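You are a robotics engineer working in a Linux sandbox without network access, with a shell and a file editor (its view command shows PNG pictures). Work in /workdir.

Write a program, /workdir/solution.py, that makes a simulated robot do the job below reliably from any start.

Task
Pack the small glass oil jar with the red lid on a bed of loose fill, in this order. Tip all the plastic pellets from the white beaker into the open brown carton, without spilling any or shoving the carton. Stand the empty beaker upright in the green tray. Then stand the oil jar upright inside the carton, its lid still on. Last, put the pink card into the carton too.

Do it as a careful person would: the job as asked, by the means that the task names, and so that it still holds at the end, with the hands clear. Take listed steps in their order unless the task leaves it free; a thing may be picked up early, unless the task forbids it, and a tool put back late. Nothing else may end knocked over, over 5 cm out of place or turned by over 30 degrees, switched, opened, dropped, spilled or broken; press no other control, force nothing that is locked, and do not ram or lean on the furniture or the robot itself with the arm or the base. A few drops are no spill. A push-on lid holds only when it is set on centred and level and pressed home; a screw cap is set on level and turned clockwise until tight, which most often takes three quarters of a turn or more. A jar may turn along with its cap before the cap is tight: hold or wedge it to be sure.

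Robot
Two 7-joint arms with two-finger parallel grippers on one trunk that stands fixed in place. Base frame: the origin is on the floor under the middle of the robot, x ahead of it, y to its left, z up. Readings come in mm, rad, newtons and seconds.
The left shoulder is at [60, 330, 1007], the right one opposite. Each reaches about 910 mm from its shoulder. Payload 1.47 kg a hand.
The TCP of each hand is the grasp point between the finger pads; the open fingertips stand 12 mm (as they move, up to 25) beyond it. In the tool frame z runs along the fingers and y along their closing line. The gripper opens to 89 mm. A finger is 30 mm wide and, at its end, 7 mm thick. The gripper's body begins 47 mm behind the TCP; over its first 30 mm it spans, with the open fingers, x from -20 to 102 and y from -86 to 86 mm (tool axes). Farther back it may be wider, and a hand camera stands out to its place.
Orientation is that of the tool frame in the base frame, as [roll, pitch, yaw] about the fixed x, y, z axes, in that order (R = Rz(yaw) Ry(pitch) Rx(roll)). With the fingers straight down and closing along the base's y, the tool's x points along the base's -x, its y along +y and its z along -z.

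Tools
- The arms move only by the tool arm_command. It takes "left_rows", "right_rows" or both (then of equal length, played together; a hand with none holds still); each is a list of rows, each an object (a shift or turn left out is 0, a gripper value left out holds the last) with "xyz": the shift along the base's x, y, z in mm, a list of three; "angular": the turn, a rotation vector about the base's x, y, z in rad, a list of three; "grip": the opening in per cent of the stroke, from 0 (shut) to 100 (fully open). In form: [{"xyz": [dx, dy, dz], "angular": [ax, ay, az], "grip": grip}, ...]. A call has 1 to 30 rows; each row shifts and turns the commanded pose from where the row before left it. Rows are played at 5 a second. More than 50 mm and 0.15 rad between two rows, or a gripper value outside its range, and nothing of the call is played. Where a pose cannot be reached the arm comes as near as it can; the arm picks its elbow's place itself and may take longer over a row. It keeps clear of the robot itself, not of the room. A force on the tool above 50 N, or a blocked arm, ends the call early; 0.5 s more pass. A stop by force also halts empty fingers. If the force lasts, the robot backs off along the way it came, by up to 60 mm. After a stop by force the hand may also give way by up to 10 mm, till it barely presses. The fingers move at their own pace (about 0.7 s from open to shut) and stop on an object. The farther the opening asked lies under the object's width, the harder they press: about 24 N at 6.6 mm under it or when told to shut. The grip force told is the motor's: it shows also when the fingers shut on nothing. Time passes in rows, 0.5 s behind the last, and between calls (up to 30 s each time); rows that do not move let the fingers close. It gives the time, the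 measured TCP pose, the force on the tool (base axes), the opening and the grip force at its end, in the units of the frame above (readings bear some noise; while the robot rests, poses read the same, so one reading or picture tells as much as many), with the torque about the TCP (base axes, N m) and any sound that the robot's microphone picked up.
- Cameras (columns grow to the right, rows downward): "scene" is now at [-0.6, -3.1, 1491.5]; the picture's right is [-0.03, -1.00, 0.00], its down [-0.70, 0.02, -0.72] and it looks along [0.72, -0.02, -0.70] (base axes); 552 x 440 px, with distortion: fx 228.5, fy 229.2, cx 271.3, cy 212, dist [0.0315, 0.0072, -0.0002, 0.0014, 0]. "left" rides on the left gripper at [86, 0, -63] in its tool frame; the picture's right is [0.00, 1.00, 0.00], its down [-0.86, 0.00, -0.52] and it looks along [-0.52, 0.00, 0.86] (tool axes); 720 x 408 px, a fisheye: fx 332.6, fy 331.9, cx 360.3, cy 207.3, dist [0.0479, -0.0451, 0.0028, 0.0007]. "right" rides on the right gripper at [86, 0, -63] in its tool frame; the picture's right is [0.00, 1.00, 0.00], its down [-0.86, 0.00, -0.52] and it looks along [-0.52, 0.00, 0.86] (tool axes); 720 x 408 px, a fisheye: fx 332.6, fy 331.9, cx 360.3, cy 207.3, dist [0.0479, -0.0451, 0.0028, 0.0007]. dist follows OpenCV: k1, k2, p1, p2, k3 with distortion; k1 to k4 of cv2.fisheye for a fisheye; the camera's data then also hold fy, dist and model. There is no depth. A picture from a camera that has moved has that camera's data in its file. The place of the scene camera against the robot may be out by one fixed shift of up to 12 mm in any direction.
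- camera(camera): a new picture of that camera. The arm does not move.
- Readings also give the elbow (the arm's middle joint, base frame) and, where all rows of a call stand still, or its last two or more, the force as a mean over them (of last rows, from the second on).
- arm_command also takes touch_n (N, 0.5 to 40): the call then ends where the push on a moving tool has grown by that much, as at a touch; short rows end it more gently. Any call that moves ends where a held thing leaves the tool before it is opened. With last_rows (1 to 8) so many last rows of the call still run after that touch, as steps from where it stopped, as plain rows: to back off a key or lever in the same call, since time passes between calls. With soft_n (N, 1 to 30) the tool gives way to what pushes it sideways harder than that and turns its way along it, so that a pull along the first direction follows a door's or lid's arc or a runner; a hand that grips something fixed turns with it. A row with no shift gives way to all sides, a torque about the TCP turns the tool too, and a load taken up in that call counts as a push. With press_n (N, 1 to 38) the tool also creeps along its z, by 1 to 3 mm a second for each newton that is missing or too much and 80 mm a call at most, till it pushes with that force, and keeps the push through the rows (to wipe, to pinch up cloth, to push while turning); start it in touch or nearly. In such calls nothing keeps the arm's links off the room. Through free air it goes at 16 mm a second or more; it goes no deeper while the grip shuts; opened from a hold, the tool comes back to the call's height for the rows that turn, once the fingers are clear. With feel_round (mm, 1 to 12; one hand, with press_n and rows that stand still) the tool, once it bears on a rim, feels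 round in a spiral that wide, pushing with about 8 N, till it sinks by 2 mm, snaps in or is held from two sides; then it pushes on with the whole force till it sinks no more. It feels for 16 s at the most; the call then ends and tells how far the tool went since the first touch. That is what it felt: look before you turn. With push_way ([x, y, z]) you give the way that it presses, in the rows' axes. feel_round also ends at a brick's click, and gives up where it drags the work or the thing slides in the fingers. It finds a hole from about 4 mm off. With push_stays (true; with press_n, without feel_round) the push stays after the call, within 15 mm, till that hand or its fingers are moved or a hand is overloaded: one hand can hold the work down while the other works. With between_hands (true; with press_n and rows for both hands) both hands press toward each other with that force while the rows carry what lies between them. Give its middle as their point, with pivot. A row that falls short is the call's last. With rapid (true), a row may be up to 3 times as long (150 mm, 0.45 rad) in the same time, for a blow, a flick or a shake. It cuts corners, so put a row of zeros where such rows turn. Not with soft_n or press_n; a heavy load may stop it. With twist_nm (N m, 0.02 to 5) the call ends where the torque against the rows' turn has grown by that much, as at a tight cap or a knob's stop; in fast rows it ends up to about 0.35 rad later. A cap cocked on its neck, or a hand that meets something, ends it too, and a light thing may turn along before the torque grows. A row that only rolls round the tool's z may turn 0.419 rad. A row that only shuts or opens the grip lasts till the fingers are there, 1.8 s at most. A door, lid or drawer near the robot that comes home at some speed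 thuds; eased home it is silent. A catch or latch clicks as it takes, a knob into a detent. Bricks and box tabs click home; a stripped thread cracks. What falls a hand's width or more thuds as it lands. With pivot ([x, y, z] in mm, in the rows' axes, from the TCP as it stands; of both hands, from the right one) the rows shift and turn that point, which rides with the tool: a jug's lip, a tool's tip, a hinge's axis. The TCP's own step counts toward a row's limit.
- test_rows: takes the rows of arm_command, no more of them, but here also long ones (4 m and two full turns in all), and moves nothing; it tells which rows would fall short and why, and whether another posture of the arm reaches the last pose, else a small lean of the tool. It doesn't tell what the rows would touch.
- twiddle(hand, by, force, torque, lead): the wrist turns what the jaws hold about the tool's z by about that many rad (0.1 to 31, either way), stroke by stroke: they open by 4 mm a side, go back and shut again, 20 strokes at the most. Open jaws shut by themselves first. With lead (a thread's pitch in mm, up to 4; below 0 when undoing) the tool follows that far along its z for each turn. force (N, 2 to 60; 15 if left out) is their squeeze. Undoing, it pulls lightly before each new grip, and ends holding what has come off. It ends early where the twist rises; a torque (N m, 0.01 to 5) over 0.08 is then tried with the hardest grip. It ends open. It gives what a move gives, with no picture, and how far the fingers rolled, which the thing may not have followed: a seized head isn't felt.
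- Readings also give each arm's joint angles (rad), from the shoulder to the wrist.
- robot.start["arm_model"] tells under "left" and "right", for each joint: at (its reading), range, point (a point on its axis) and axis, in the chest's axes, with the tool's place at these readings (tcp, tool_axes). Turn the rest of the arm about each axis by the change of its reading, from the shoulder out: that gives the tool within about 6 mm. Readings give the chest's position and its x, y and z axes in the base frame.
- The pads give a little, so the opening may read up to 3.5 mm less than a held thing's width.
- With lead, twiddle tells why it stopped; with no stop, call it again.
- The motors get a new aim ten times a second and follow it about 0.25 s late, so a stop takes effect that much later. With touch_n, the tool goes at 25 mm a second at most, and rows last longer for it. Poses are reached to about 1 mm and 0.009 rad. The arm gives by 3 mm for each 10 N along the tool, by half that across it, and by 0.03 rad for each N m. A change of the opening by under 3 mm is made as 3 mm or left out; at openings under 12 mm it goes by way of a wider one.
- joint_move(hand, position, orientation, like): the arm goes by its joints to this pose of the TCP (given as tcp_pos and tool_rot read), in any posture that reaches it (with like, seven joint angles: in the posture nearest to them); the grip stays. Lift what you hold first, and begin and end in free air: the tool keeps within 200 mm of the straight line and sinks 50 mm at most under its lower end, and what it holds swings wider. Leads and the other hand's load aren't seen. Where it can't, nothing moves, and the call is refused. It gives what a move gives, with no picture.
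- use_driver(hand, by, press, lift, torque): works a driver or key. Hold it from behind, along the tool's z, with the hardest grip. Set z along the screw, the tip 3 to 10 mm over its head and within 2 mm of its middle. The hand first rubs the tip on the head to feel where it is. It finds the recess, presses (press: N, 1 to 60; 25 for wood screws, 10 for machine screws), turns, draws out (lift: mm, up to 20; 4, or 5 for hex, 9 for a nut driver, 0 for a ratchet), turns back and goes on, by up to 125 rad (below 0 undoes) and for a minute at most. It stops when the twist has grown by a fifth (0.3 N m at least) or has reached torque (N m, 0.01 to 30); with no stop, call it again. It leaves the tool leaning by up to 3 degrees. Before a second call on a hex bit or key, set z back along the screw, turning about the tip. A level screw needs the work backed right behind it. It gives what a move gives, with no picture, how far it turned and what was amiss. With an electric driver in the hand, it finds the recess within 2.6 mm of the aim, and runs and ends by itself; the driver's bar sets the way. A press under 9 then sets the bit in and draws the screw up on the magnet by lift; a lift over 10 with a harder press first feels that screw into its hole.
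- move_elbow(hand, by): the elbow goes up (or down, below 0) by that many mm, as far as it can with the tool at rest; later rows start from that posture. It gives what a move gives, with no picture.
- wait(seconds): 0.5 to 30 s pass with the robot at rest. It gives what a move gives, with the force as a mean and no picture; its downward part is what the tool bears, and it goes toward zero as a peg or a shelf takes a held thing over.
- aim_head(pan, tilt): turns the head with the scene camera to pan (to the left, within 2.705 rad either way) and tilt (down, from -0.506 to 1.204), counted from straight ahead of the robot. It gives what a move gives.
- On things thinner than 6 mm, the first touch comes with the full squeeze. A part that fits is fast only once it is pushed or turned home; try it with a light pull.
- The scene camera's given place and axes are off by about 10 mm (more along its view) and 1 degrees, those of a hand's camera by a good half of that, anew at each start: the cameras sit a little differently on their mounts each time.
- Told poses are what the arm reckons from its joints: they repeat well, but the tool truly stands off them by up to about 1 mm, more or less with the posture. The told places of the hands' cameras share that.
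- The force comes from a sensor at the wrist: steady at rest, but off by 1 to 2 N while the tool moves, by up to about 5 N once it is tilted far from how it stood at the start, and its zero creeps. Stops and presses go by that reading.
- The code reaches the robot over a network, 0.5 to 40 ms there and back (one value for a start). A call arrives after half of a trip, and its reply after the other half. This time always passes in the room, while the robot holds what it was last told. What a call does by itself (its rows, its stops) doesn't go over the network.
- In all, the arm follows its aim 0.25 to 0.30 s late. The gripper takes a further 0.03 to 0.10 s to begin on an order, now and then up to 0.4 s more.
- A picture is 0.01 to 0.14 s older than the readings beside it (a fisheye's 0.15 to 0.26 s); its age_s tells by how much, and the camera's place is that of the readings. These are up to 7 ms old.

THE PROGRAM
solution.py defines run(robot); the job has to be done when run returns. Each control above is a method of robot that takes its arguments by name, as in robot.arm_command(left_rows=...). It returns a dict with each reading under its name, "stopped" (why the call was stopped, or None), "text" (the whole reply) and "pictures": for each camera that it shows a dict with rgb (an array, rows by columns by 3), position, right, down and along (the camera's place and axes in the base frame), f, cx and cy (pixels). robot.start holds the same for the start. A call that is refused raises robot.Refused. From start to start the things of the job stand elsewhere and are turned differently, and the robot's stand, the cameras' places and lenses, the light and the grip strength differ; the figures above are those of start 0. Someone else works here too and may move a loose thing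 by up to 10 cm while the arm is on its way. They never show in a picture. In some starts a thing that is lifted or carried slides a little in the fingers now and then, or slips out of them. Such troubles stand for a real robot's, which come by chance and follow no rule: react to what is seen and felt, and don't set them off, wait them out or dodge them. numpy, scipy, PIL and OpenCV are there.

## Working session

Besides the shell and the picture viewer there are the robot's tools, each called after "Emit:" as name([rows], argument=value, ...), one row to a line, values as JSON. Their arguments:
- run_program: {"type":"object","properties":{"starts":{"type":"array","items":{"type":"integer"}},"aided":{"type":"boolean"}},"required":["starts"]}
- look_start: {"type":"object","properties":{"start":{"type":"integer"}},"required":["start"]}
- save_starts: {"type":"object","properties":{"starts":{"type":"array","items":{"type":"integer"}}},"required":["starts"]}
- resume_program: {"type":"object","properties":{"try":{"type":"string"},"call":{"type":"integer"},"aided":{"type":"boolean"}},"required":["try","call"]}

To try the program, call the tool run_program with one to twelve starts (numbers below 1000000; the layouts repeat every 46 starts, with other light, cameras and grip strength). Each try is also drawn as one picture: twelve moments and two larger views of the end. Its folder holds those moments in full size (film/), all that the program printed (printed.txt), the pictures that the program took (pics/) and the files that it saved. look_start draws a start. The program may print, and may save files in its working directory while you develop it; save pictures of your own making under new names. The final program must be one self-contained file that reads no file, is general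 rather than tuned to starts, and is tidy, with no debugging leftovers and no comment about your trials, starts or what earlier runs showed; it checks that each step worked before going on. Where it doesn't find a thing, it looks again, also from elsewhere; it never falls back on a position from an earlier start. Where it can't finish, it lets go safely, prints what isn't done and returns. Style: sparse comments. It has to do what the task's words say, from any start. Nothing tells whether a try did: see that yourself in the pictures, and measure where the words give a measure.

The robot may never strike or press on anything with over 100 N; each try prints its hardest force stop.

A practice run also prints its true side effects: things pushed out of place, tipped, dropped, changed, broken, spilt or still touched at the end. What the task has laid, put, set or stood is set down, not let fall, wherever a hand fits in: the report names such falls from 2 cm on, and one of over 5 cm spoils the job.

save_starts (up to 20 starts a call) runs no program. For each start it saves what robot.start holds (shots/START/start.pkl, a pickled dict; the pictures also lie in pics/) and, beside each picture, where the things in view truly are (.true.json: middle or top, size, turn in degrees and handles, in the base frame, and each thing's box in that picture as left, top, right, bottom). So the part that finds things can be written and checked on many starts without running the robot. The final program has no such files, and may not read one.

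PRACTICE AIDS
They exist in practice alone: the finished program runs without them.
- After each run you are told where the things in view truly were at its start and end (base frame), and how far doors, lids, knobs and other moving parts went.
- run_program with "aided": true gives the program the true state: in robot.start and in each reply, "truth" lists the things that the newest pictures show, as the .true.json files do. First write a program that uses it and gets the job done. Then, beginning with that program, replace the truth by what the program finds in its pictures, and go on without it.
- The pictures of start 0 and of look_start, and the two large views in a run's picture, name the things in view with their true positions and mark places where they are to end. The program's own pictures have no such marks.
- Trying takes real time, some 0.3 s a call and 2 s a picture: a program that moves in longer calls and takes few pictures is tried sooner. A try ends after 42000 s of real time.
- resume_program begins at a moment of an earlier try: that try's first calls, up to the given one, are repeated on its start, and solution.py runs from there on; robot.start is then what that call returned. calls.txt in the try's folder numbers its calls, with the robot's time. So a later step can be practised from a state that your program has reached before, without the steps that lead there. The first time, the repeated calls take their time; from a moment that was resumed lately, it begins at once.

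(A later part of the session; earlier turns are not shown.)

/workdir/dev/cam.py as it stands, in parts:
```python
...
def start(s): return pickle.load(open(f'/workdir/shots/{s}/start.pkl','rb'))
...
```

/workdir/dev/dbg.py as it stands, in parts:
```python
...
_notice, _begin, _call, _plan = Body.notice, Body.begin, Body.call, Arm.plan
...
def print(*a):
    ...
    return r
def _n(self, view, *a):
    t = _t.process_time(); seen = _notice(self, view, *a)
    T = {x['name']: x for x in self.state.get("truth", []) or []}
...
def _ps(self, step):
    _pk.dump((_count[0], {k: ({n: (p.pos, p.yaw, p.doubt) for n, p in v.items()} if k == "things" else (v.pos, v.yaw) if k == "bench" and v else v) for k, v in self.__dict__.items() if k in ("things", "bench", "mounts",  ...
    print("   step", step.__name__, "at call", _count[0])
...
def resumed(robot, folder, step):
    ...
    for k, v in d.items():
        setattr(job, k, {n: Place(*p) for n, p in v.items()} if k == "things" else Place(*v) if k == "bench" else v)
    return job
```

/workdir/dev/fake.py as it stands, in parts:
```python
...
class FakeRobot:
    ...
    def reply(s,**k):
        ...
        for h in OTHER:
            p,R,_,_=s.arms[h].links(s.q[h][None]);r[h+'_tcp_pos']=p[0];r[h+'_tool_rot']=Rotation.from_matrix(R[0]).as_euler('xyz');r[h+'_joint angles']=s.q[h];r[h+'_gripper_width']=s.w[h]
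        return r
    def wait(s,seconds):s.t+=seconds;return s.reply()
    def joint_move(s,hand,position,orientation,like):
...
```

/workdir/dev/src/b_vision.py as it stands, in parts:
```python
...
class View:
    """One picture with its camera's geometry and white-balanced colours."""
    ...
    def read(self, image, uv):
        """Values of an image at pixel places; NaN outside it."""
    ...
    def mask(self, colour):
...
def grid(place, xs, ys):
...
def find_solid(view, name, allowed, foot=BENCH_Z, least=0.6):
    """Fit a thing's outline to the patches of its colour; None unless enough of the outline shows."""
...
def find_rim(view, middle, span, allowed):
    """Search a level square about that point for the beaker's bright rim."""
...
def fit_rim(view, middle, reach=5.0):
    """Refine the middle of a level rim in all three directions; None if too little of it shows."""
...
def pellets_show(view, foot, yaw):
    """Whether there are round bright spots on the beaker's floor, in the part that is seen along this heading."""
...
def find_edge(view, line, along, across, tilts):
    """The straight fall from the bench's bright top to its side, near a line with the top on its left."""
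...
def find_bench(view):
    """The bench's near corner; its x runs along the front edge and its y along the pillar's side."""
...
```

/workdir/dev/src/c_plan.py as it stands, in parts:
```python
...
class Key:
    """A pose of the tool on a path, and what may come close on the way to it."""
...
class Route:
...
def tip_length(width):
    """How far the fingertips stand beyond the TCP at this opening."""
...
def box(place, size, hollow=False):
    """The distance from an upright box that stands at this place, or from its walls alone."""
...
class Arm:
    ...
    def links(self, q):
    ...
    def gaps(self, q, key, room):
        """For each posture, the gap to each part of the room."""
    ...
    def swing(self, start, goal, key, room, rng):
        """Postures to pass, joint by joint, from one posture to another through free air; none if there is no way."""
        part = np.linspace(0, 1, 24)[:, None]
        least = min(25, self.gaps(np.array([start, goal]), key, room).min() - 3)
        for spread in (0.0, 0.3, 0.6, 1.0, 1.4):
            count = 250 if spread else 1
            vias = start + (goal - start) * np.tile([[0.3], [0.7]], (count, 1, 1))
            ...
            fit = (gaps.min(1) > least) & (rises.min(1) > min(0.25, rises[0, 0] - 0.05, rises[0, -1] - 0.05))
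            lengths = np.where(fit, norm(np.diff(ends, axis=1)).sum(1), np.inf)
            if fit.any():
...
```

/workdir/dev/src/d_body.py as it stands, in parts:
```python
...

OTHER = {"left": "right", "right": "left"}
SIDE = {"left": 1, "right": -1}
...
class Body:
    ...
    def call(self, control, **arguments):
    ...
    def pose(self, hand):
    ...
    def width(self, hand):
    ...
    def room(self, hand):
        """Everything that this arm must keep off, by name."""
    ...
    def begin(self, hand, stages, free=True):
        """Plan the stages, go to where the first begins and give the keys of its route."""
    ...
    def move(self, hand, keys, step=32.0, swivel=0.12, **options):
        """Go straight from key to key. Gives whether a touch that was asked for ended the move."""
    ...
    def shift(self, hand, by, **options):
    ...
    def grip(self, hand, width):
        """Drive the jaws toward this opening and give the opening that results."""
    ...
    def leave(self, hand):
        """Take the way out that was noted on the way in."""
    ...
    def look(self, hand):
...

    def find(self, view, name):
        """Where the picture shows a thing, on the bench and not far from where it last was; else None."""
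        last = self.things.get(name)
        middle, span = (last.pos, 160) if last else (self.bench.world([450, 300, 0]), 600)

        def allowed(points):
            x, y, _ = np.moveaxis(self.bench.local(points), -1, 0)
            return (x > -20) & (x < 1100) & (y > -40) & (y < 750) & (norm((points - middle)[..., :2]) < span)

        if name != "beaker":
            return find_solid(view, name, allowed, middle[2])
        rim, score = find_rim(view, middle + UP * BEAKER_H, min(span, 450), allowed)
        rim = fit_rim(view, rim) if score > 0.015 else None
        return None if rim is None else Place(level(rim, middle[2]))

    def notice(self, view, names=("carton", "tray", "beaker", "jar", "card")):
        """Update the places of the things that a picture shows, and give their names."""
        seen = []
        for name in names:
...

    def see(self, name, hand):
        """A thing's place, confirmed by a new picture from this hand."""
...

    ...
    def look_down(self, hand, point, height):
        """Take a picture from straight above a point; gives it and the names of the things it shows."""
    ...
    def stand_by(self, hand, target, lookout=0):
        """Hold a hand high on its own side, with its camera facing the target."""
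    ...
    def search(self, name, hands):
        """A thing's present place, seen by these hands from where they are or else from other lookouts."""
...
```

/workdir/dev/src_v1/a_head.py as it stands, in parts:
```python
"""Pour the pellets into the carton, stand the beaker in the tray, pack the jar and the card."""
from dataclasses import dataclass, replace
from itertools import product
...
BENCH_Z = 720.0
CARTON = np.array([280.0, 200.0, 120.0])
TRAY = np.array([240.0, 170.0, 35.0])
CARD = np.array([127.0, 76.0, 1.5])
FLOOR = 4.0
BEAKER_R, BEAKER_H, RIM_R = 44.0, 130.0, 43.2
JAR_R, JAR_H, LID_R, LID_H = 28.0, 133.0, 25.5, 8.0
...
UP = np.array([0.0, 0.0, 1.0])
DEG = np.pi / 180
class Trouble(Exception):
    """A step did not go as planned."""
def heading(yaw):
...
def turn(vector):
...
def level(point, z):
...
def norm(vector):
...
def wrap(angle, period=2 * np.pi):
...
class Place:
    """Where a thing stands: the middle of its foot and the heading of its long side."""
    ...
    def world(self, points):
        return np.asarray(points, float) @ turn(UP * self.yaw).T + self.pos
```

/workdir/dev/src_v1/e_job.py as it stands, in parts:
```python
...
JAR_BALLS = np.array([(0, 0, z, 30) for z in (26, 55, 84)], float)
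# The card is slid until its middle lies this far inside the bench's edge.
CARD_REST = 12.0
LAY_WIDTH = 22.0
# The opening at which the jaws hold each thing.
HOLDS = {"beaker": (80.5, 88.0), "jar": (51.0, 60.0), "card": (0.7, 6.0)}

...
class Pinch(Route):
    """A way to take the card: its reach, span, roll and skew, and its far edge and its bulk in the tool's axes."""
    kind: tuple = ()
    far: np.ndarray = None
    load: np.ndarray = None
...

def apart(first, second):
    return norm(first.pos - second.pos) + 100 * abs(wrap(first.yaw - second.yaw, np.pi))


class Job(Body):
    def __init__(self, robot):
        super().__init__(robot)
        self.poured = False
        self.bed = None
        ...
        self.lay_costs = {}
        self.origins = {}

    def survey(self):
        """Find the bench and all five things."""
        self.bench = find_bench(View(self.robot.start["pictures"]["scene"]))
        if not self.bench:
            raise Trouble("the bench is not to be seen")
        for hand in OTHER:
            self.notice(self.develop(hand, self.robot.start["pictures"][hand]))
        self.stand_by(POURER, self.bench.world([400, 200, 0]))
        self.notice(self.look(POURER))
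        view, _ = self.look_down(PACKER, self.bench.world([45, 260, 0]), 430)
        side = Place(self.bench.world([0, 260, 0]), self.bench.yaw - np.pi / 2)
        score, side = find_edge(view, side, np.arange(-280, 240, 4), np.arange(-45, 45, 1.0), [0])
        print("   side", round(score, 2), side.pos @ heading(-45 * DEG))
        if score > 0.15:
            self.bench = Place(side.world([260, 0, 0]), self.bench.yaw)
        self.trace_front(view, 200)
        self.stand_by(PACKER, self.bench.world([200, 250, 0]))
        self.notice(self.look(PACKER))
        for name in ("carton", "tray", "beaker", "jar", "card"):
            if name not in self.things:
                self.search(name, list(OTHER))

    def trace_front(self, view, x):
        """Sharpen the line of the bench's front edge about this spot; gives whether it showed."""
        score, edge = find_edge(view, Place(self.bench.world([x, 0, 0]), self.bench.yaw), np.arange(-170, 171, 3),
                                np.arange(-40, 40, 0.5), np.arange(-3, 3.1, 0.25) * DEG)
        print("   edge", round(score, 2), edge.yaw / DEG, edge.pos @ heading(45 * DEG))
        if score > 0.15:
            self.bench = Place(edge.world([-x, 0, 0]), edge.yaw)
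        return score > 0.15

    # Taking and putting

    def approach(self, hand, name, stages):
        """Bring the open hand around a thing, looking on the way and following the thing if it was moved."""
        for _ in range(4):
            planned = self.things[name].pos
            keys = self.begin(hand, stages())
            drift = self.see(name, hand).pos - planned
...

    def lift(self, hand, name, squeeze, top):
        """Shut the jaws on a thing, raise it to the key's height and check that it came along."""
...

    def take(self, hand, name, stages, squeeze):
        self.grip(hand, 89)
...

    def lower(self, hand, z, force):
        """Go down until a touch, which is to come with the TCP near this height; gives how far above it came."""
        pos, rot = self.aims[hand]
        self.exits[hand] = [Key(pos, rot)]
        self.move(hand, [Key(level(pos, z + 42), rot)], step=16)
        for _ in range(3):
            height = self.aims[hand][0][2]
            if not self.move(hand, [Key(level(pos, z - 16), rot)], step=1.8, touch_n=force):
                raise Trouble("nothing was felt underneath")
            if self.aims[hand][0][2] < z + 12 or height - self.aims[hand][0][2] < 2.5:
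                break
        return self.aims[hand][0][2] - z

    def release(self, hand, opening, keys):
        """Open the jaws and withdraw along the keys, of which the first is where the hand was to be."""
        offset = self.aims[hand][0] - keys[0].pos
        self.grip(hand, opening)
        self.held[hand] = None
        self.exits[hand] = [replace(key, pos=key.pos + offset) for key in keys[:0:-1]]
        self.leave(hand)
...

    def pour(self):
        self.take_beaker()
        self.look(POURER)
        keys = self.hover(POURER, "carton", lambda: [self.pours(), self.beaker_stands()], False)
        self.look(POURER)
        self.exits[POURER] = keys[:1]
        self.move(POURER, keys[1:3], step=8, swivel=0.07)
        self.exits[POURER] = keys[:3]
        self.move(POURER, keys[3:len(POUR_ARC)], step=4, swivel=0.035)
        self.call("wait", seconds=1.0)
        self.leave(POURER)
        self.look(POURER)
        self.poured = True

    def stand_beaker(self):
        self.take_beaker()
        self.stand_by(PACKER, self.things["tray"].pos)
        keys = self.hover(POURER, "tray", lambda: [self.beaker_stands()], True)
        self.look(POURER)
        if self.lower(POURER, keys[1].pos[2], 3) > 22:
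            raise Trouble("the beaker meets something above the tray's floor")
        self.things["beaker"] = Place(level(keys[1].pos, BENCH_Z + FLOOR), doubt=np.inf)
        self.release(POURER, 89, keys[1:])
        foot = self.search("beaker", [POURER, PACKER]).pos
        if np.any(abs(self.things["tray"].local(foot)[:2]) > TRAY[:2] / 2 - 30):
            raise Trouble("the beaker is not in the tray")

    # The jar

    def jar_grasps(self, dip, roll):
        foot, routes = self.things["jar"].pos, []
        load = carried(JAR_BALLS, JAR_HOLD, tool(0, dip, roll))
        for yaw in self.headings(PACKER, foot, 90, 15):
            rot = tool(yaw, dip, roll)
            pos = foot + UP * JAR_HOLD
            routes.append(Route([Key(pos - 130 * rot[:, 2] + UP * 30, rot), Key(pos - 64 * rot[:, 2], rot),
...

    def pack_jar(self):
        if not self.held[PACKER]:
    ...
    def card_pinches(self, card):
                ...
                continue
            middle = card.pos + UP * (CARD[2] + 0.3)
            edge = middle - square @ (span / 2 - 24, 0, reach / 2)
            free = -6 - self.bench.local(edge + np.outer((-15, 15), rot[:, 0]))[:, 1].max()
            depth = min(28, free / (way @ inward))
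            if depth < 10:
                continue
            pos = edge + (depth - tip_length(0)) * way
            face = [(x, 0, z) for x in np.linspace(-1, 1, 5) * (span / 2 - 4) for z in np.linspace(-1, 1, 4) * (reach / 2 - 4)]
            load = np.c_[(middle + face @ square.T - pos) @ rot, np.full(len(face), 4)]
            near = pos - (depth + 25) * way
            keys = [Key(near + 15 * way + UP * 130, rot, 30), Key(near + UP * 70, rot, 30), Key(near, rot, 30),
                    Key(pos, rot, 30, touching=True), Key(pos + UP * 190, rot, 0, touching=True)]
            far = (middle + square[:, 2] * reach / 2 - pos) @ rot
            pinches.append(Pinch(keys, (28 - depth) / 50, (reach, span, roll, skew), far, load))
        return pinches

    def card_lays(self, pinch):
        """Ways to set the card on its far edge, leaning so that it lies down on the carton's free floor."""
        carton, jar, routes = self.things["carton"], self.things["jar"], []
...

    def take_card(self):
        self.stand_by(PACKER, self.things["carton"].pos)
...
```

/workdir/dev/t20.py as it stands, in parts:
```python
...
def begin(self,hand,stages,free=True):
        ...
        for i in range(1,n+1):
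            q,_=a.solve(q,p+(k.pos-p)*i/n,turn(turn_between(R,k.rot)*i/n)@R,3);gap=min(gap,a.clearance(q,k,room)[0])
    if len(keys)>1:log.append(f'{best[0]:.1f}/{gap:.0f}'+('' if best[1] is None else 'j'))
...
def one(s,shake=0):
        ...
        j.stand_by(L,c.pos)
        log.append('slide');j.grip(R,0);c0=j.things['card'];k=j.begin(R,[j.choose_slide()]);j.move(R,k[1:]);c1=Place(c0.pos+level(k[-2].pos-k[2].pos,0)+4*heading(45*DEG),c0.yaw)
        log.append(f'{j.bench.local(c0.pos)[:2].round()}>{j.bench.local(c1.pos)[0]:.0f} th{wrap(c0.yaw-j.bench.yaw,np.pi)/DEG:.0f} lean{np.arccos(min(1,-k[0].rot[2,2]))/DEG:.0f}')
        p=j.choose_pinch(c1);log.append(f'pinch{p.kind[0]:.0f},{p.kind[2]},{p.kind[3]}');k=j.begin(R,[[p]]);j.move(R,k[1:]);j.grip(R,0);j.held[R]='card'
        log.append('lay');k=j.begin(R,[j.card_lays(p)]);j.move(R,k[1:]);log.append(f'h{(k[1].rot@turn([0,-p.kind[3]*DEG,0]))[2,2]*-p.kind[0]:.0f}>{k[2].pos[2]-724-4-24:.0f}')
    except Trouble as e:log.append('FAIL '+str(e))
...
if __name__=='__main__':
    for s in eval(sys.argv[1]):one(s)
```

```bash
cd /workdir/dev; python - <<'EOF'
def sub(p, a, b):
    s=open(p).read(); assert s.count(a)==1, (p, a, s.count(a)); open(p,'w').write(s.replace(a,b))
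def cut(p, a, b, new):
    s=open(p).read(); i=s.index(a); j=s.index(b, i) if b else len(s); open(p,'w').write(s[:i]+new+s[j:])

p='src/d_body.py'
cut(p, '    def find(self, view, name):', '    def see(', '''    def find(self, view, name, anywhere):
        """Where the picture shows a thing on the bench, near its last place unless anywhere will do; else None."""
        last = self.things.get(name)
        foot = last.pos[2] if last else BENCH_Z
        middle, span = (last.pos, 160) if last and not anywhere else (level(self.bench.world([450, 300, 0]), foot), 600)

        def allowed(points):
            x, y, _ = np.moveaxis(self.bench.local(points), -1, 0)
            return (x > -20) & (x < 1100) & (y > -40) & (y < 750) & (norm((points - middle)[..., :2]) < span)

        if name != "beaker":
            return find_solid(view, name, allowed, foot)
        rim, score = find_rim(view, middle + UP * BEAKER_H, min(span, 450), allowed)
        rim = fit_rim(view, rim) if score > 0.015 else None
        return None if rim is None else Place(level(rim, foot))

    def notice(self, view, names=THINGS, anywhere=False):
        """Update the places of the things that a picture shows, and give their names."""
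        seen = []
        for name in names:
            place = None if name in self.held.values() else self.find(view, name, anywhere)
            if place:
                place.doubt = 1.5 + 0.012 * norm(place.pos - view.pos) ** 2 / max(view.pos[2] - place.pos[2], 50)
                last = self.things.get(name, place)
                if place.doubt < 1.3 * last.doubt or apart(place, last) > 2 * place.doubt:
                    self.things[name] = place
                seen.append(name)
        return seen

''')
cut(p, '        last = self.things.get(name)\n        for lookout', None, '''        last = self.things.get(name)
        for lookout in (1, 2, 3, 0):
            for hand in hands:
                target = last.pos if last else self.bench.world([400 - 200 * SIDE[hand], 250 + 150 * SIDE[hand], 0])
                try:
                    self.stand_by(hand, target, lookout)
                except Trouble:
                    continue
                found = self.notice(self.look(hand), [name], anywhere=True)
                self.stand_by(hand, target)
                if found:
                    return self.things[name]
        raise Trouble(f"the {name} is nowhere to be seen")


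''')
sub(p, '''OTHER = {"left"''', '''THINGS = ("carton", "tray", "beaker", "jar", "card")
OTHER = {"left"''')

p='src/a_head.py'
sub(p, '''        return np.asarray(points, float) @ turn(UP * self.yaw).T + self.pos
''', '''        return np.asarray(points, float) @ turn(UP * self.yaw).T + self.pos


def apart(first, second):
    return norm(first.pos - second.pos) + 100 * abs(wrap(first.yaw - second.yaw, np.pi))
''')

p='src/e_job.py'
sub(p, '''def apart(first, second):
    return norm(first.pos - second.pos) + 100 * abs(wrap(first.yaw - second.yaw, np.pi))


''', '')
sub(p, '''# The card is slid until its middle lies this far inside the bench's edge.
CARD_REST = 12.0
LAY_WIDTH = 22.0
# The opening at which the jaws hold each thing.
HOLDS = {"beaker": (80.5, 88.0),''', '''# The card is slid until its middle lies this far inside the bench's edge, held this deep and let go at this opening.
CARD_REST, CARD_DEPTH, LAY_WIDTH = 12.0, 31.0, 22.0
# The openings at which the jaws hold each thing.
HOLDS = {"beaker": (74.0, 88.0),''')
sub(p, '''    """A way to take the card: its reach, span, roll and skew, and its far edge and its bulk in the tool's axes."""
    kind: tuple = ()
''', '''    """A way to take the card: its reach, span, roll and skew, how far to draw it out for a deeper hold,
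    and then its far edge and its bulk in the tool's axes."""
    kind: tuple = ()
    draw: float = 0.0
''')
cut(p, '''        self.poured = False''', '''    # Taking and putting''', '''        self.origins = {}
        self.poured = False
        self.bed = None
        self.jar_grasp = None
        self.jar_seat = None
        self.pinch = None
        self.lay_costs = {}

    def survey(self):
        """Find the bench and all five things."""
        self.bench = self.bench or find_bench(View(self.robot.start["pictures"]["scene"]))
        for pan, tilt in product((0.0, -0.35, 0.35), (0.8, 0.6)):
            if not self.bench:
                self.call("aim_head", pan=pan, tilt=tilt)
                self.bench = find_bench(View(self.call("camera", camera="scene")["pictures"]["scene"]))
        if not self.bench:
            raise Trouble("the bench is not to be seen")
        for hand in OTHER:
            self.notice(self.look(hand))
        self.stand_by(POURER, self.bench.world([400, 200, 0]))
        self.notice(self.look(POURER))
        view, _ = self.look_down(PACKER, self.bench.world([45, 260, 0]), 430)
        side = Place(self.bench.world([0, 260, 0]), self.bench.yaw - np.pi / 2)
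        score, side = find_edge(view, side, np.arange(-280, 240, 4), np.arange(-45, 45, 1.0), [0])
        print("   side", round(score, 2), side.pos @ heading(-45 * DEG))
        if score > 0.15:
            self.bench = Place(side.world([260, 0, 0]), self.bench.yaw)
        self.trace_front(view, 200)
        self.stand_by(PACKER, self.bench.world([200, 250, 0]))
        self.notice(self.look(PACKER))
        for name in THINGS:
            if name not in self.things:
                self.search(name, list(OTHER))

    def trace_front(self, view, x):
        """Sharpen the line of the bench's front edge about this spot; gives whether it showed."""
        score, edge = find_edge(view, Place(self.bench.world([x, 0, 0]), self.bench.yaw), np.arange(-170, 171, 3),
                                np.arange(-40, 40, 0.5), np.arange(-3, 3.1, 0.25) * DEG)
        print("   edge", round(score, 2), edge.yaw / DEG, edge.pos @ heading(45 * DEG))
        if score > 0.15:
            self.bench = Place(edge.world([-x, 0, 0]), edge.yaw)
        return score > 0.15

''')
cut(p, '''    def lift(self''', '''    def take(self''', '''    def clasp(self, hand, name, squeeze):
        opening = self.width(hand)
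        self.grip(hand, squeeze)
        if not self.holds(hand, name):
            self.grip(hand, opening)
            raise Trouble(f"the jaws missed the {name}")

    def lift(self, hand, name, squeeze, top):
        """Shut the jaws on a thing, raise it to the key's height and check that it came along."""
        opening = self.width(hand)
        self.clasp(hand, name, squeeze)
        pos, rot = self.aims[hand]
        top = replace(top, pos=level(pos, top.pos[2]))
        self.origins[hand] = (opening, [top, Key(pos, rot)] + self.exits[hand][::-1])
        self.held[hand], self.exits[hand] = name, [top]
        self.move(hand, [Key(pos + UP * 12, rot)], step=4)
        self.leave(hand)
        if not self.holds(hand, name):
            raise Trouble(f"the {name} slipped out")

''')
cut(p, '''    def lower(self''', '''    def release(self''', '''    def lower(self, hand, z, force):
        """Go down until the held thing touches, which is to come with the TCP near this height."""
        name = self.held[hand]
        if not self.holds(hand, name):
            raise Trouble(f"the {name} slipped out")
        pos, rot = self.aims[hand]
        self.exits[hand] = [Key(pos, rot)]
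        self.move(hand, [Key(level(pos, z + 42), rot)], step=16)
        for _ in range(3):
            height = self.aims[hand][0][2]
            if not self.move(hand, [Key(level(pos, z - 30), rot)], step=1.8, touch_n=force):
                raise Trouble(f"nothing was felt under the {name}")
            if self.aims[hand][0][2] < z + 12 or height - self.aims[hand][0][2] < 2.5:
                break
        print("   rise", name, round(self.aims[hand][0][2] - z, 1))
        if self.aims[hand][0][2] > z + 26:
            raise Trouble(f"the {name} meets something too high up")

''')
cut(p, '''    def pour(self):''', '''    # The jar''', '''    def pour(self):
        self.take_beaker()
        keys = self.hover(POURER, "carton", lambda: [self.pours(), self.beaker_stands()], False)
        if not self.holds(POURER, "beaker"):
            raise Trouble("the beaker slipped out")
        self.exits[POURER] = keys[:1]
        self.move(POURER, keys[1:3], step=8, swivel=0.07)
        self.exits[POURER] = keys[:3]
        self.move(POURER, keys[3:len(POUR_ARC)], step=4, swivel=0.035)
        self.call("wait", seconds=1.0)
        self.leave(POURER)
        pos, rot = self.pose(POURER)
        yaw = np.arctan2(rot[1, 2], rot[0, 2])
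        if pellets_show(self.look(POURER), pos + 2 * heading(yaw) - UP * BEAKER_HOLD, yaw):
            raise Trouble("pellets are left in the beaker")
        self.poured = True

    def beaker_in_tray(self):
        beaker = self.things.get("beaker")
        return (beaker and not self.held[POURER]
                and np.all(abs(self.things["tray"].local(beaker.pos)[:2]) < TRAY[:2] / 2 - 30))

    def stand_beaker(self):
        if not self.beaker_in_tray():
            self.take_beaker()
            self.stand_by(PACKER, self.things["tray"].pos)
            keys = self.hover(POURER, "tray", lambda: [self.beaker_stands()], True)
            self.lower(POURER, keys[1].pos[2], 3)
            self.things["beaker"] = Place(level(keys[1].pos, BENCH_Z + FLOOR), doubt=np.inf)
            self.release(POURER, 89, keys[1:])
        self.search("beaker", [POURER, PACKER])
        if not self.beaker_in_tray():
            raise Trouble("the beaker is not in the tray")

''')
cut(p, '''    def pack_jar(self):''', '''    # The card''', '''    def jar_upright(self):
        """Whether the lid was last seen straight above the spot where the jar was set down."""
        jar = self.things.get("jar")
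        return jar and self.jar_seat and not self.held[PACKER] and apart(jar, self.jar_seat) < JAR_H * 6 * DEG

    def pack_jar(self):
        if not self.jar_upright():
            if not self.held[PACKER]:
                self.stand_by(POURER, self.things["carton"].pos)
                if self.bed is None:
                    self.find_bed()
                self.take(PACKER, "jar", self.jar_stages, 0)
            keys = self.hover(PACKER, "carton", lambda: [self.jar_stands(*self.jar_grasp)], False)
            self.lower(PACKER, keys[1].pos[2], 5)
            self.things["jar"] = self.jar_seat = Place(level(keys[1].pos, BENCH_Z + self.bed[2]), doubt=np.inf)
            self.release(PACKER, 76, keys[1:])
        self.search("jar", [PACKER, POURER])
        print("   lean", apart(self.things["jar"], self.jar_seat) / JAR_H / DEG)
        if not self.jar_upright():
            raise Trouble("the jar leans")

''')
cut(p, '''            middle = card.pos + UP * (CARD[2] + 0.3)''', '''        return pinches''', '''            middle = card.pos + UP * (CARD[2] + 0.3)
            edge = middle - square @ (span / 2 - 24, 0, reach / 2)
            free = -6 - self.bench.local(edge + np.outer((-15, 15), rot[:, 0]))[:, 1].max()
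            depth = min(CARD_DEPTH, free / (way @ inward))
            if depth < 10:
                continue
            draw = np.clip((self.bench.local(middle)[1] - 2) / (way @ inward), 0, CARD_DEPTH - depth)
            pos = edge + (depth - tip_length(0)) * way
            middle = middle - draw * way
            face = list(product(np.linspace(-1, 1, 5) * (span / 2 - 4), [0], np.linspace(-1, 1, 4) * (reach / 2 - 4)))
            load = np.c_[(middle + face @ square.T - pos) @ rot, np.full(len(face), 4)]
            near = pos - (depth + 25) * way
            keys = [Key(near + 15 * way + UP * 130, rot, 30), Key(near + UP * 70, rot, 30), Key(near, rot, 30),
                    Key(pos, rot, 30, touching=True), Key(pos + UP * 190, rot, 0, touching=True, skip=("bench",))]
            far = (middle + square[:, 2] * reach / 2 - pos) @ rot
            cost = (CARD_DEPTH - depth - draw) / 12 + draw / 100
            pinches.append(Pinch(keys, cost, (reach, span, roll, skew), draw, far, load))
''')
cut(p, '''    def take_card(self):''', None, '''    def pinch_card(self, pinch):
        """Take the card by its overhang; where that is short, draw the card out and take it again deeper."""
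        self.grip(POURER, 30)
        planned = self.things["card"]
        keys = self.begin(POURER, [[pinch]])
        if apart(self.see("card", POURER), planned) > 12:
            raise Trouble("the card was moved")
        self.exits[POURER] = keys[:3]
        self.move(POURER, keys[1:3], step=20)
        way, draw = keys[3].rot[:, 2], pinch.draw
        if self.move(POURER, keys[3:4], step=4, touch_n=5):
            self.shift(POURER, -1.5 * way, step=2)
            short = (keys[3].pos - self.aims[POURER][0]) @ way
            if short > 7:
                raise Trouble("the fingers met something before the card")
            draw += short
        if draw > 3:
            self.clasp(POURER, "card", 0)
            self.shift(POURER, -draw * way, step=3)
            self.grip(POURER, 14)
            self.shift(POURER, draw * way, step=3)
        self.pinch = pinch
        self.lift(POURER, "card", 0, keys[-1])

    def take_card(self):
        self.stand_by(PACKER, self.things["carton"].pos)
        self.search("card", [POURER, PACKER])
        self.lay_costs = {}
        for _ in range(5):
            pinch = self.card_at_edge()
            if pinch:
                print("   pinch", pinch.kind, round(pinch.draw), pinch.far, pinch.cost)
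                return self.pinch_card(pinch)
            self.slide_card()
        raise Trouble("the card does not follow the fingers")

    def card_in_carton(self):
        self.grip(POURER, 89)
        for hand in (POURER, PACKER):
            _, pink = self.carton_floor(hand, lambda view: view.mask("pink"))
            self.stand_by(hand, self.things["carton"].pos)
            print("   pink", pink.mean() * CARTON[0] * CARTON[1] / (CARD[0] * CARD[1]))
            if pink.mean() * CARTON[0] * CARTON[1] > 0.25 * CARD[0] * CARD[1]:
                return True
        return False

    def pack_card(self):
        if not self.held[POURER]:
            if self.pinch and self.card_in_carton():
                return
            self.take_card()
        keys = self.hover(POURER, "carton", lambda: [self.card_lays(self.pinch)], True)
        self.lower(POURER, keys[1].pos[2], 2)
        self.things.pop("card", None)
        self.release(POURER, LAY_WIDTH, keys[1:])
        if not self.card_in_carton():
            raise Trouble("the card does not show in the carton")

    # Seeing it through

    def inspect(self):
        self.search("beaker", [POURER, PACKER])
        self.search("jar", [PACKER, POURER])
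        if not self.beaker_in_tray() or not self.jar_upright():
            raise Trouble("the beaker or the jar has left its place")

    def recover(self):
        """Note what was lost from the hands, and bring both into free air."""
        self.call("wait", seconds=0.5)
        for hand, name in self.held.items():
            if name and not self.holds(hand, name):
                self.held[hand] = None
                self.things.pop(name, None)
            for _ in range(4):
                with suppress(Trouble):
                    self.leave(hand)

    def persist(self, step):
        for left in range(5, -1, -1):
            try:
                return step()
            except (Trouble, ValueError) as trouble:
                print(f"{step.__name__}: {trouble}")
                self.recover()
                if not left:
                    raise

    def let_go(self, hand):
        """Put what the hand holds back where it came from, and withdraw."""
        if self.held[hand]:
            opening, keys = self.origins[hand]
            self.begin(hand, [[Route(keys[:1])]], self.held[hand] == "card")
            self.move(hand, [replace(keys[1], pos=keys[1].pos + UP * 30)], step=16)
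            self.move(hand, keys[1:2], step=2, touch_n=3)
            self.release(hand, opening, keys[1:])
        if self.bench:
            self.stand_by(hand, self.bench.world([300, 250, 0]))


def run(robot):
    job = Job(robot)
    steps = [(job.survey, "finding the things"), (job.pour, "tipping the pellets into the carton"),
             (job.stand_beaker, "standing the beaker in the tray"), (job.pack_jar, "standing the jar in the carton"),
             (job.pack_card, "putting the card into the carton"), (job.inspect, "the last check")]
    try:
        while steps:
            job.persist(steps[0][0])
            steps.pop(0)
        print("Done.")
    except (Trouble, ValueError):
        for hand in OTHER:
            try:
                job.let_go(hand)
            except Trouble as trouble:
                print(f"The {hand} hand stays where it is: {trouble}.")
        print(f"Not done: {'; '.join(what for _, what in steps)}.")
''')
sub('src/a_head.py', 'from dataclasses import', 'from contextlib import suppress\nfrom dataclasses import')
sub('t20.py', 'a.clearance(q,k,room)[0]', 'a.gaps(q,k,room).min()')
sub('dbg.py', 'def _n(self, view, *a):\n    t = _t.process_time(); seen = _notice(self, view, *a)', 'def _n(self, view, *a, **k):\n    t = _t.process_time(); seen = _notice(self, view, *a, **k)')
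sub('dbg.py', '"jar_grasp", "held")', '"jar_grasp", "held", "jar_seat")')
sub('dbg.py', '(v.pos, v.yaw) if k == "bench" and v', '(v.pos, v.yaw) if k in ("bench", "jar_seat") and v')
sub('dbg.py', 'Place(*v) if k == "bench" else v', 'Place(*v) if k in ("bench", "jar_seat") and v else v')
EOF
./build.sh; python -c "import lib"; sed -n 1,60p t20.py | grep -n "pinch"
```

```text
35:        p=j.choose_pinch(c1);log.append(f'pinch{p.kind[0]:.0f},{p.kind[2]},{p.kind[3]}');k=j.begin(R,[[p]]);j.move(R,k[1:]);j.grip(R,0);j.held[R]='card'
```

```bash
cd /workdir/dev; python - <<'EOF'
s=open('t20.py').read()
s=s.replace("log.append(f'pinch{p.kind[0]:.0f},{p.kind[2]},{p.kind[3]}')","log.append(f'pinch{p.kind[0]:.0f},{p.kind[2]},{p.kind[3]} dr{p.draw:.0f}')")
s=s.replace("log.append('lay');k=j.begin(R,[j.card_lays(p)]);","log.append('lay');j.robot.trail=[];t1=j.robot.t;k=j.begin(R,[j.card_lays(p)]);log.append(f'out{max([0]+[j.room(R)[\"bench\"](level(x,0)) for x in j.robot.trail]):.0f} {j.robot.t-t1:.0f}s');")
s=s.replace("        log.append('slide');","""        if shake:
            while True:
                c0=j.things['card'];c=Place(c0.pos+heading(rng.uniform(0,7))*rng.uniform(50,100),c0.yaw);pts=c.world(grid(Place(np.zeros(3)),np.linspace(-63,63,9),np.linspace(-38,38,7)).reshape(-1,3))
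                if j.bench.local(c.pos)[1]>15 and j.bench.local(c.pos)[0]>40 and box(j.things['carton'],CARTON)(pts).min()>8 and box(j.things['tray'],TRAY)(pts).min()>8 and j.room(R)['basket'](pts).min()>8:break
            j.things['card']=c;c=j.things['carton']
        log.append('slide');""")
s=s.replace("c1=Place(c0.pos+level(k[-2].pos-k[2].pos,0)+4*heading(45*DEG),c0.yaw)","c1=Place(c0.pos+level(k[-2].pos-k[2].pos,0)+6*heading(45*DEG),c0.yaw)")
s=s.replace("for s in eval(sys.argv[1]):one(s)","for s in eval(sys.argv[1]):one(s,int(sys.argv[2]) if len(sys.argv)>2 else 0)")
open('t20.py','w').write(s)
s=open('fake.py').read()
s=s.replace("s.t=0\n","s.t=0;s.trail=[]\n").replace("r[h+'_gripper_width']=s.w[h]\n","r[h+'_gripper_width']=s.w[h]\n        s.trail.append(r['right_tcp_pos'])\n")
open('fake.py','w').write(s)
EOF
export OMP_NUM_THREADS=1 OPENBLAS_NUM_THREADS=1; (timeout 570 python t20.py "range(0,46,2)" > a.txt 2>&1 &  timeout 570 python t20.py "range(1,46,2)" > b.txt 2>&1; wait); cat a.txt b.txt | sort -n | sed 's/stand [^ ]* //; s/\[ *\([0-9]*\)\. *\([0-9]*\)\.\]/[\1,\2]/g'
```

```text
0 grasp 0.8/33j pour 0.4/29 jar 0.2/25 [90,180] 0.1/28 slide 0.1/38 [450,38]>450 th4 lean0 pinch76,90,0 dr15 2.9/32j lay 1.7/12 out0 6s h70>42 101s cpu 11
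1 grasp 0.8/29j pour 0.4/29 jar 0.2/25 [70,0] 0.1/28 slide 0.3/25 [307,65]>350 th-90 lean0 pinch127,-90,30 dr0 3.2/38j lay 2.6/14j out0 6s h112>76 100s cpu 17
2 grasp 1.0/33j pour 0.5/27 jar 0.6/23j [70,180] 0.1/27 slide 0.1/53 [396,92]>396 th8 lean0 pinch76,90,0 dr14 2.9/32j lay 1.7/12 out0 5s h70>42 110s cpu 16
3 grasp 0.8/33j pour 0.4/33 jar 0.4/25j [90,180] 0.1/28 slide 0.1/37 [342,41]>475 th-24 lean0 pinch76,-90,0 dr8 2.8/33j lay 2.0/12j out0 7s h70>42 104s cpu 19
4 grasp 0.8/33j pour 0.3/32 jar 0.5/25j [70,180] 0.1/27 slide 0.1/52 [531,97]>531 th78 lean0 pinch127,90,0 dr0 3.2/35j lay 2.4/14 out0 5s h112>76 108s cpu 17
5 grasp 1.9/25j pour 1.5/15 jar 0.3/25 [90,0] 0.1/28 slide 0.1/39 [442,68]>442 th43 lean0 pinch76,90,15 dr4 3.6/32j lay 2.8/5j out0 5s h70>26 103s cpu 15
6 grasp 0.7/26 pour 0.4/30 jar 0.1/25 [90,180] 0.0/28 slide 0.1/33 [352,70]>500 th73 lean0 pinch127,-90,0 dr0 2.2/40 lay 2.0/17 out0 6s h112>76 97s cpu 15
7 grasp 0.8/25j pour 0.3/28 jar 0.2/25 [90,0] 0.1/27 slide 0.1/51 [487,59]>450 th29 lean0 pinch76,90,0 dr7 3.0/30j lay 1.8/12 out0 6s h70>42 95s cpu 13
8 grasp 1.5/33 pour 1.3/16 jar 0.2/25 [90,180] 0.0/27 slide 0.1/43 [279,70]>425 th60 lean0 pinch127,-90,30 dr0 3.0/38 FAIL the right hand fell short 81s cpu 15
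9 grasp 0.8/33j pour 0.3/30 jar 0.2/25 [70,0] 0.1/27 slide 0.1/42 [407,58]>407 th-62 lean0 pinch127,-90,0 dr10 2.1/33 lay 1.6/16 out0 6s h112>58 104s cpu 17
10 grasp 1.8/33j pour 1.3/15 jar 0.4/25j [90,180] 0.0/28 slide 0.1/39 [331,44]>331 th0 lean0 pinch76,-90,0 dr16 2.9/31j lay 2.0/12j out0 6s h70>42 101s cpu 13
11 grasp 1.7/27j pour 1.2/16 jar 0.1/25 [90,180] 0.0/28 slide 0.1/35 [307,65]>375 th-90 lean0 pinch127,90,0 dr0 3.0/39j lay 2.1/19j out0 5s h112>76 101s cpu 12
12 grasp 0.8/29j pour 0.3/28 jar 0.2/25 [90,180] 0.1/28 slide 0.1/48 [409,66]>409 th20 lean0 pinch76,90,0 dr10 2.8/33j lay 1.7/12 out0 6s h70>42 103s cpu 10
13 grasp 0.7/33j pour 0.3/29 jar 0.2/25 [90,180] 0.1/28 slide 0.1/43 [423,86]>450 th-6 lean0 pinch76,-90,0 dr15 3.1/32j lay 2.1/12j out0 7s h70>42 101s cpu 13
14 grasp 0.8/28j pour 0.3/30 jar 0.2/25 [70,0] 0.1/28 slide 0.1/40 [353,49]>353 th82 lean0 pinch127,-90,0 dr0 2.7/40j lay 1.7/16 out0 6s h112>58 103s cpu 14
15 grasp 1.7/26j pour 1.3/16 jar 0.2/25 [70,180] 0.1/28 slide 0.1/50 [401,61]>401 th62 lean0 pinch127,-90,30 dr0 3.3/38 lay 2.9/14j out0 7s h112>76 99s cpu 17
16 grasp 0.9/33j pour 0.4/25 jar 0.2/25 [90,0] 0.1/27 slide 0.1/42 [437,49]>437 th20 lean0 pinch76,90,0 dr10 2.8/33j lay 2.1/12j out21 5s h70>42 101s cpu 15
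17 grasp 0.8/33j pour 0.3/29 jar 0.2/25 [90,180] 0.1/28 slide 0.1/39 [354,9]>354 th-42 lean0 pinch127,90,15 dr6 2.9/23 lay 2.3/14 out0 4s h112>76 99s cpu 14
18 grasp 0.8/33j pour 0.3/29 jar 0.2/25 [70,0] 0.1/28 slide 0.1/46 [433,58]>433 th21 lean0 pinch76,90,0 dr9 3.0/33j lay 1.9/12 out0 5s h70>42 100s cpu 12
19 grasp 0.8/33j pour 0.3/32 jar 0.1/25 [90,180] 0.0/28 slide 0.2/36 [272,159]>272 th-85 lean0 pinch127,-90,30 dr0 3.3/36j lay 2.6/14j out0 5s h112>76 103s cpu 19
20 grasp 0.8/33j pour 0.3/29 jar 0.2/25 [70,0] 0.1/28 slide 0.1/42 [368,61]>368 th-87 lean0 pinch127,90,0 dr0 3.3/40j lay 2.2/17 out0 6s h112>76 102s cpu 17
21 grasp 0.8/33j pour 0.3/28 jar 0.4/25j [90,180] 0.1/28 slide 0.1/39 [431,68]>431 th-53 lean0 pinch127,-90,0 dr19 2.8/32 lay 2.6/14j out62 6s h112>76 104s cpu 23
22 grasp 0.7/33j pour 0.3/28 jar 0.2/24 [90,0] 0.1/28 slide 0.2/51 [391,215]>391 th-3 lean0 pinch76,-90,0 dr16 2.9/31j lay 2.1/12j out0 8s h70>42 99s cpu 18
23 grasp 0.7/33j pour 0.4/29 jar 0.2/25 [70,0] 0.1/28 slide 0.3/23 [306,65]>350 th-90 lean0 pinch127,-90,15 dr0 2.5/39 lay 2.6/14j out0 6s h112>76 96s cpu 20
24 grasp 1.7/32 pour 1.3/15 jar 0.2/25 [90,180] 0.1/28 slide 0.1/41 [246,51]>500 th-30 lean0 pinch76,-90,0 dr7 2.6/28j lay 2.0/12j out0 4s h70>42 94s cpu 20
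25 grasp 0.9/25j pour 0.4/29 jar 0.1/25 [90,180] 0.1/28 slide 0.1/43 [407,50]>407 th26 lean0 pinch76,90,0 dr8 2.7/33j lay 1.9/12j out13 4s h70>42 99s cpu 17
26 grasp 0.8/33j pour 0.3/30 jar 0.2/25 [90,0] 0.0/28 slide 0.1/41 [358,73]>358 th-90 lean0 pinch127,-90,30 dr0 3.2/38j lay 2.6/14j out82 5s h112>76 98s cpu 19
27 grasp 0.4/32 pour 0.3/30 jar 0.7/18 [50,0] 0.2/22 slide 0.1/36 [199,63]>300 th75 lean0 pinch127,-90,30 dr0 3.3/40j lay 2.6/14j out0 6s h112>76 92s cpu 21
28 grasp 0.6/32 pour 0.4/28 jar 0.2/25 [90,0] 0.1/28 slide 0.1/62 [341,151]>341 th-83 lean0 pinch127,-90,30 dr0 2.5/35 lay 2.6/14j out155 5s h112>76 91s cpu 20
29 grasp 0.8/33j pour 0.3/29 jar 0.2/25 [90,180] 0.1/28 slide 0.4/35 [366,245]>400 th10 lean22 pinch76,90,0 dr13 3.0/33j lay 1.7/12 out0 6s h70>42 105s cpu 20
30 grasp 0.7/33j pour 0.3/28 jar 0.2/25 [70,0] 0.1/28 slide 0.1/83 [353,67]>353 th-4 lean0 pinch76,-90,0 dr15 2.9/32j lay 2.0/12j out0 6s h70>42 94s cpu 12
31 grasp 0.8/33j pour 0.3/30 jar 0.2/25 [70,0] 0.1/28 slide 0.1/42 [341,40]>341 th79 lean0 pinch127,-90,30 dr0 3.2/40j lay 2.6/14j out138 6s h112>76 102s cpu 21
32 grasp 0.8/32j pour 0.3/30 jar 0.5/25j [90,0] 0.1/28 slide 0.1/44 [366,68]>400 th88 lean0 pinch127,-90,0 dr0 2.7/32j lay 1.9/16j out0 6s h112>58 107s cpu 19
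33 grasp 0.8/29j pour 0.3/32 jar 0.1/25 [90,180] 0.0/28 slide 0.2/31 [307,65]>375 th-90 lean0 pinch127,-90,0 dr0 2.7/39j lay 1.7/15 out0 6s h112>58 101s cpu 18
34 grasp 1.7/29j pour 1.2/16 jar 0.4/25j [90,180] 0.1/28 slide 0.1/35 [264,32]>350 th12 lean0 pinch76,90,0 dr12 2.4/33 lay 2.0/12j out0 4s h70>42 102s cpu 19
35 grasp 0.8/33j pour 0.3/30 jar 0.2/25 [90,0] 0.1/28 slide 0.1/36 [334,119]>334 th83 lean0 pinch127,-90,30 dr0 3.2/40j lay 2.6/14j out64 6s h112>76 103s cpu 19
36 grasp 1.7/29j pour 1.2/15 jar 0.2/25 [90,180] 0.1/28 slide 0.1/43 [480,48]>480 th18 lean0 pinch76,90,0 dr10 2.3/33 lay 1.9/12 out0 4s h70>42 99s cpu 14
37 grasp 0.8/33j pour 0.3/31 jar 0.2/25 [90,180] 0.0/28 slide 0.1/45 [348,44]>348 th15 lean0 pinch76,90,0 dr11 2.9/33j lay 1.7/12 out0 6s h70>42 101s cpu 15
38 grasp 0.8/33j pour 0.3/32 jar 0.1/25 [90,0] 0.0/27 slide 0.1/43 [429,39]>475 th-23 lean0 pinch76,-90,0 dr9 2.8/33j lay 2.0/12j out0 6s h70>42 101s cpu 16
39 grasp 1.6/33j pour 1.1/17 jar 0.2/25 [90,180] 0.1/29 slide 0.1/57 [470,48]>470 th6 lean0 pinch76,90,0 dr15 2.7/32j lay 1.8/12 out0 4s h70>42 94s cpu 14
40 grasp 1.2/33j pour 0.7/23 jar 0.2/25 [70,0] 0.1/26 slide 0.2/23 [150,82]>300 th11 lean0 pinch76,90,0 dr13 2.9/33j lay 2.0/12j out0 5s h70>42 105s cpu 16
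41 grasp 1.0/29j pour 0.5/27 jar 0.2/25 [90,0] 0.0/28 slide 0.1/28 [205. -12.]>275 th20 lean0 pinch76,90,15 dr7 3.8/27j lay 2.8/5j out0 5s h70>26 106s cpu 13
42 grasp 1.8/33j pour 1.2/16 jar 0.2/25 [90,0] 0.0/28 slide 0.2/31 [307,65]>425 th-90 lean0 pinch127,90,0 dr0 2.7/39j lay 1.8/19 out0 4s h112>76 102s cpu 18
43 grasp 1.8/32j pour 1.4/16 jar 0.2/25 [90,0] 0.1/27 slide 0.1/39 [461,56]>461 th10 lean0 pinch76,90,0 dr13 2.6/33j lay 1.8/12 out0 4s h70>42 102s cpu 12
44 grasp 0.8/27j pour 0.3/32 jar 0.2/25 [90,180] 0.1/28 slide 0.1/37 [307,15]>307 th-90 lean0 pinch127,-90,30 dr0 3.2/38j lay 2.6/14j out40 6s h112>76 101s cpu 17
45 grasp 0.8/29j pour 0.3/31 jar 0.2/25 [70,0] 0.0/28 slide 0.6/34 [367,246]>400 th9 lean22 pinch76,90,0 dr13 2.9/33j lay 2.0/12j out0 7s h70>42 104s cpu 18
```

```bash
cd /workdir/dev; python - <<'EOF'
def sub(p, a, b):
    s=open(p).read(); assert s.count(a)==1, (p, a, s.count(a)); open(p,'w').write(s.replace(a,b))
p='src/c_plan.py'
sub(p, '''        """Postures to pass, joint by joint, from one posture to another through free air; none if there is no way."""
''', '''        """Postures to pass, joint by joint, from one posture to another through free air; none if there is no way.

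        A load stays over the bench if it can.
        """
''')
sub(p, '''        for spread in (0.0, 0.3, 0.6, 1.0, 1.4):
''', '''        searches = [(spread, 30) for spread in (0.0, 0.3, 0.6) if key.load is not None]
        for spread, leeway in searches + [(spread, np.inf) for spread in (0.0, 0.3, 0.6, 1.0, 1.4)]:
''')
sub(p, '''            lengths = np.where(fit,''', '''            overhangs = room["bench"](level(self.links(paths)[0], 0)).reshape(count, -1)
            fit &= overhangs.max(1) < max(0, *overhangs[0, [0, -1]]) + leeway
            lengths = np.where(fit,''')
EOF
./build.sh dbg.py; export OMP_NUM_THREADS=1 OPENBLAS_NUM_THREADS=1; mkdir -p off; cp lib.py fake.py cam.py t20.py off/; cd off; nohup python t20.py "range(0,46)" 1 > a.txt 2>&1 &
sleep 1
```

```text
(no output)
```

Emit:
run_program(starts=[13,15,21,22,23,24], aided=true)

```text
start 13: the program ran to its end; ended at 260 s after 154 calls; force stops 0; side effects: none; picture: runs/026_start13/film.png
truly, at the start (base frame, mm): pellet beaker middle [588.0, -3.0, 785.0], turned 51.0 degrees; packing carton middle [401.0, 132.0, 780.0], turned -130.0 degrees; tray middle [835.0, -367.0, 737.0], turned 134.0 degrees; oil jar middle [641.0, 244.0, 782.0], turned 168.0 degrees; lot card middle [535.0, -152.0, 721.0], turned 129.0 degrees
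truly, at the end (base frame, mm): pellet beaker middle [838.0, -366.0, 789.0], turned -9.0 degrees; packing carton middle [401.0, 132.0, 780.0], turned -130.0 degrees; tray middle [835.0, -367.0, 737.0], turned 134.0 degrees; oil jar middle [440.0, 181.0, 798.0], turned -172.0 degrees; lot card middle [374.0, 119.0, 731.0], turned 144.0 degrees; lid middle [440.0, 181.0, 864.0], turned -172.0 degrees; work lamp plug middle [641.0, 490.0, 860.0], turned 45.0 degrees
Done.

start 15: the program ran to its end; ended at 220 s after 139 calls; force stops 0; side effects: none; picture: runs/026_start15/film.png
truly, at the start (base frame, mm): pellet beaker middle [703.0, -147.0, 785.0], turned -23.0 degrees; packing carton middle [460.0, 148.0, 780.0], turned -43.0 degrees; tray middle [838.0, -317.0, 737.0], turned 123.0 degrees; oil jar middle [752.0, 384.0, 782.0], turned 22.0 degrees; lot card middle [573.0, -83.0, 721.0], turned 17.0 degrees
truly, at the end (base frame, mm): pellet beaker middle [839.0, -323.0, 789.0], turned -38.0 degrees; packing carton middle [460.0, 148.0, 780.0], turned -43.0 degrees; tray middle [838.0, -317.0, 737.0], turned 123.0 degrees; oil jar middle [752.0, 384.0, 782.0], turned 22.0 degrees; lot card middle [573.0, -83.0, 721.0], turned 17.0 degrees
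pack_jar: the jar is not where it was
pack_jar: the jar is not where it was
pack_jar: the jar is not where it was
pack_jar: the jar is not where it was
pack_jar: the jar is not where it was
pack_jar: the jar is not where it was
Not done: standing the jar in the carton; putting the card into the carton; the last check.

start 21: the program ran to its end; ended at 326 s after 191 calls; force stops 0; side effects: none; picture: runs/026_start21/film.png
truly, at the start (base frame, mm): pellet beaker middle [714.0, -92.0, 785.0], turned -135.0 degrees; packing carton middle [539.0, 128.0, 780.0], turned -120.0 degrees; tray middle [835.0, -312.0, 737.0], turned 142.0 degrees; oil jar middle [716.0, 348.0, 782.0], turned 150.0 degrees; lot card middle [634.0, -206.0, 721.0], turned 82.0 degrees
truly, at the end (base frame, mm): pellet beaker middle [841.0, -310.0, 789.0], turned -169.0 degrees; packing carton middle [539.0, 128.0, 780.0], turned -120.0 degrees; tray middle [835.0, -312.0, 737.0], turned 142.0 degrees; oil jar middle [573.0, 186.0, 798.0], turned 118.0 degrees; lot card middle [495.0, 79.0, 731.0], turned 150.0 degrees; lid middle [573.0, 186.0, 864.0], turned 118.0 degrees
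pack_card: the card was moved
inspect: the beaker or the jar has left its place
inspect: the beaker or the jar has left its place
inspect: the beaker or the jar has left its place
inspect: the beaker or the jar has left its place
inspect: the beaker or the jar has left its place
inspect: the beaker or the jar has left its place
Not done: the last check.

start 22: the program ran to its end; ended at 356 s after 199 calls; force stops 0; side effects: none; picture: runs/026_start22/film.png
truly, at the start (base frame, mm): pellet beaker middle [589.0, -189.0, 785.0], turned -119.0 degrees; packing carton middle [498.0, 197.0, 780.0], turned 59.0 degrees; tray middle [782.0, -317.0, 737.0], turned -18.0 degrees; oil jar middle [723.0, 357.0, 782.0], turned 83.0 degrees; lot card middle [675.0, -38.0, 721.0], turned -48.0 degrees
truly, at the end (base frame, mm): pellet beaker middle [787.0, -316.0, 789.0], turned -126.0 degrees; packing carton middle [498.0, 197.0, 780.0], turned 59.0 degrees; tray middle [782.0, -317.0, 737.0], turned -18.0 degrees; oil jar middle [531.0, 252.0, 798.0], turned 85.0 degrees; lot card middle [483.0, 135.0, 731.0], turned -151.0 degrees; lid middle [531.0, 252.0, 864.0], turned 85.0 degrees
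pack_card: the card was moved
pack_card: the fingers met something before the card
Done.

start 23: the program ran to its end; ended at 258 s after 144 calls; force stops 0; side effects: none; picture: runs/026_start23/film.png
truly, at the start (base frame, mm): pellet beaker middle [630.0, -173.0, 785.0], turned 151.0 degrees; packing carton middle [535.0, 183.0, 780.0], turned -121.0 degrees; tray middle [799.0, -233.0, 737.0], turned -135.0 degrees; oil jar middle [761.0, 306.0, 782.0], turned 140.0 degrees; lot card middle [544.0, -49.0, 721.0], turned -135.0 degrees
truly, at the end (base frame, mm): pellet beaker middle [803.0, -234.0, 789.0], turned 164.0 degrees; packing carton middle [535.0, 183.0, 780.0], turned -121.0 degrees; tray middle [799.0, -233.0, 737.0], turned -135.0 degrees; oil jar middle [572.0, 242.0, 798.0], turned -166.0 degrees; lot card middle [514.0, 146.0, 733.0], turned 171.0 degrees; lid middle [573.0, 242.0, 865.0], turned -166.0 degrees
Done.

start 24: the program ran to its end; ended at 304 s after 160 calls; force stops 0; side effects: none; picture: runs/026_start24/film.png
truly, at the start (base frame, mm): pellet beaker middle [589.0, -223.0, 785.0], turned -13.0 degrees; packing carton middle [535.0, 126.0, 780.0], turned -39.0 degrees; tray middle [780.0, -409.0, 737.0], turned 138.0 degrees; oil jar middle [643.0, 263.0, 782.0], turned -75.0 degrees; lot card middle [421.0, -87.0, 721.0], turned 105.0 degrees
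truly, at the end (base frame, mm): pellet beaker middle [783.0, -413.0, 789.0], turned -16.0 degrees; packing carton middle [535.0, 126.0, 780.0], turned -39.0 degrees; tray middle [780.0, -409.0, 737.0], turned 138.0 degrees; oil jar middle [483.0, 168.0, 798.0], turned -44.0 degrees; lot card middle [595.0, 93.0, 726.0], turned 52.0 degrees; lid middle [484.0, 168.0, 864.0], turned -44.0 degrees; work lamp plug middle [641.0, 490.0, 860.0], turned 45.0 degrees
pack_card: the card was moved
Done.
```

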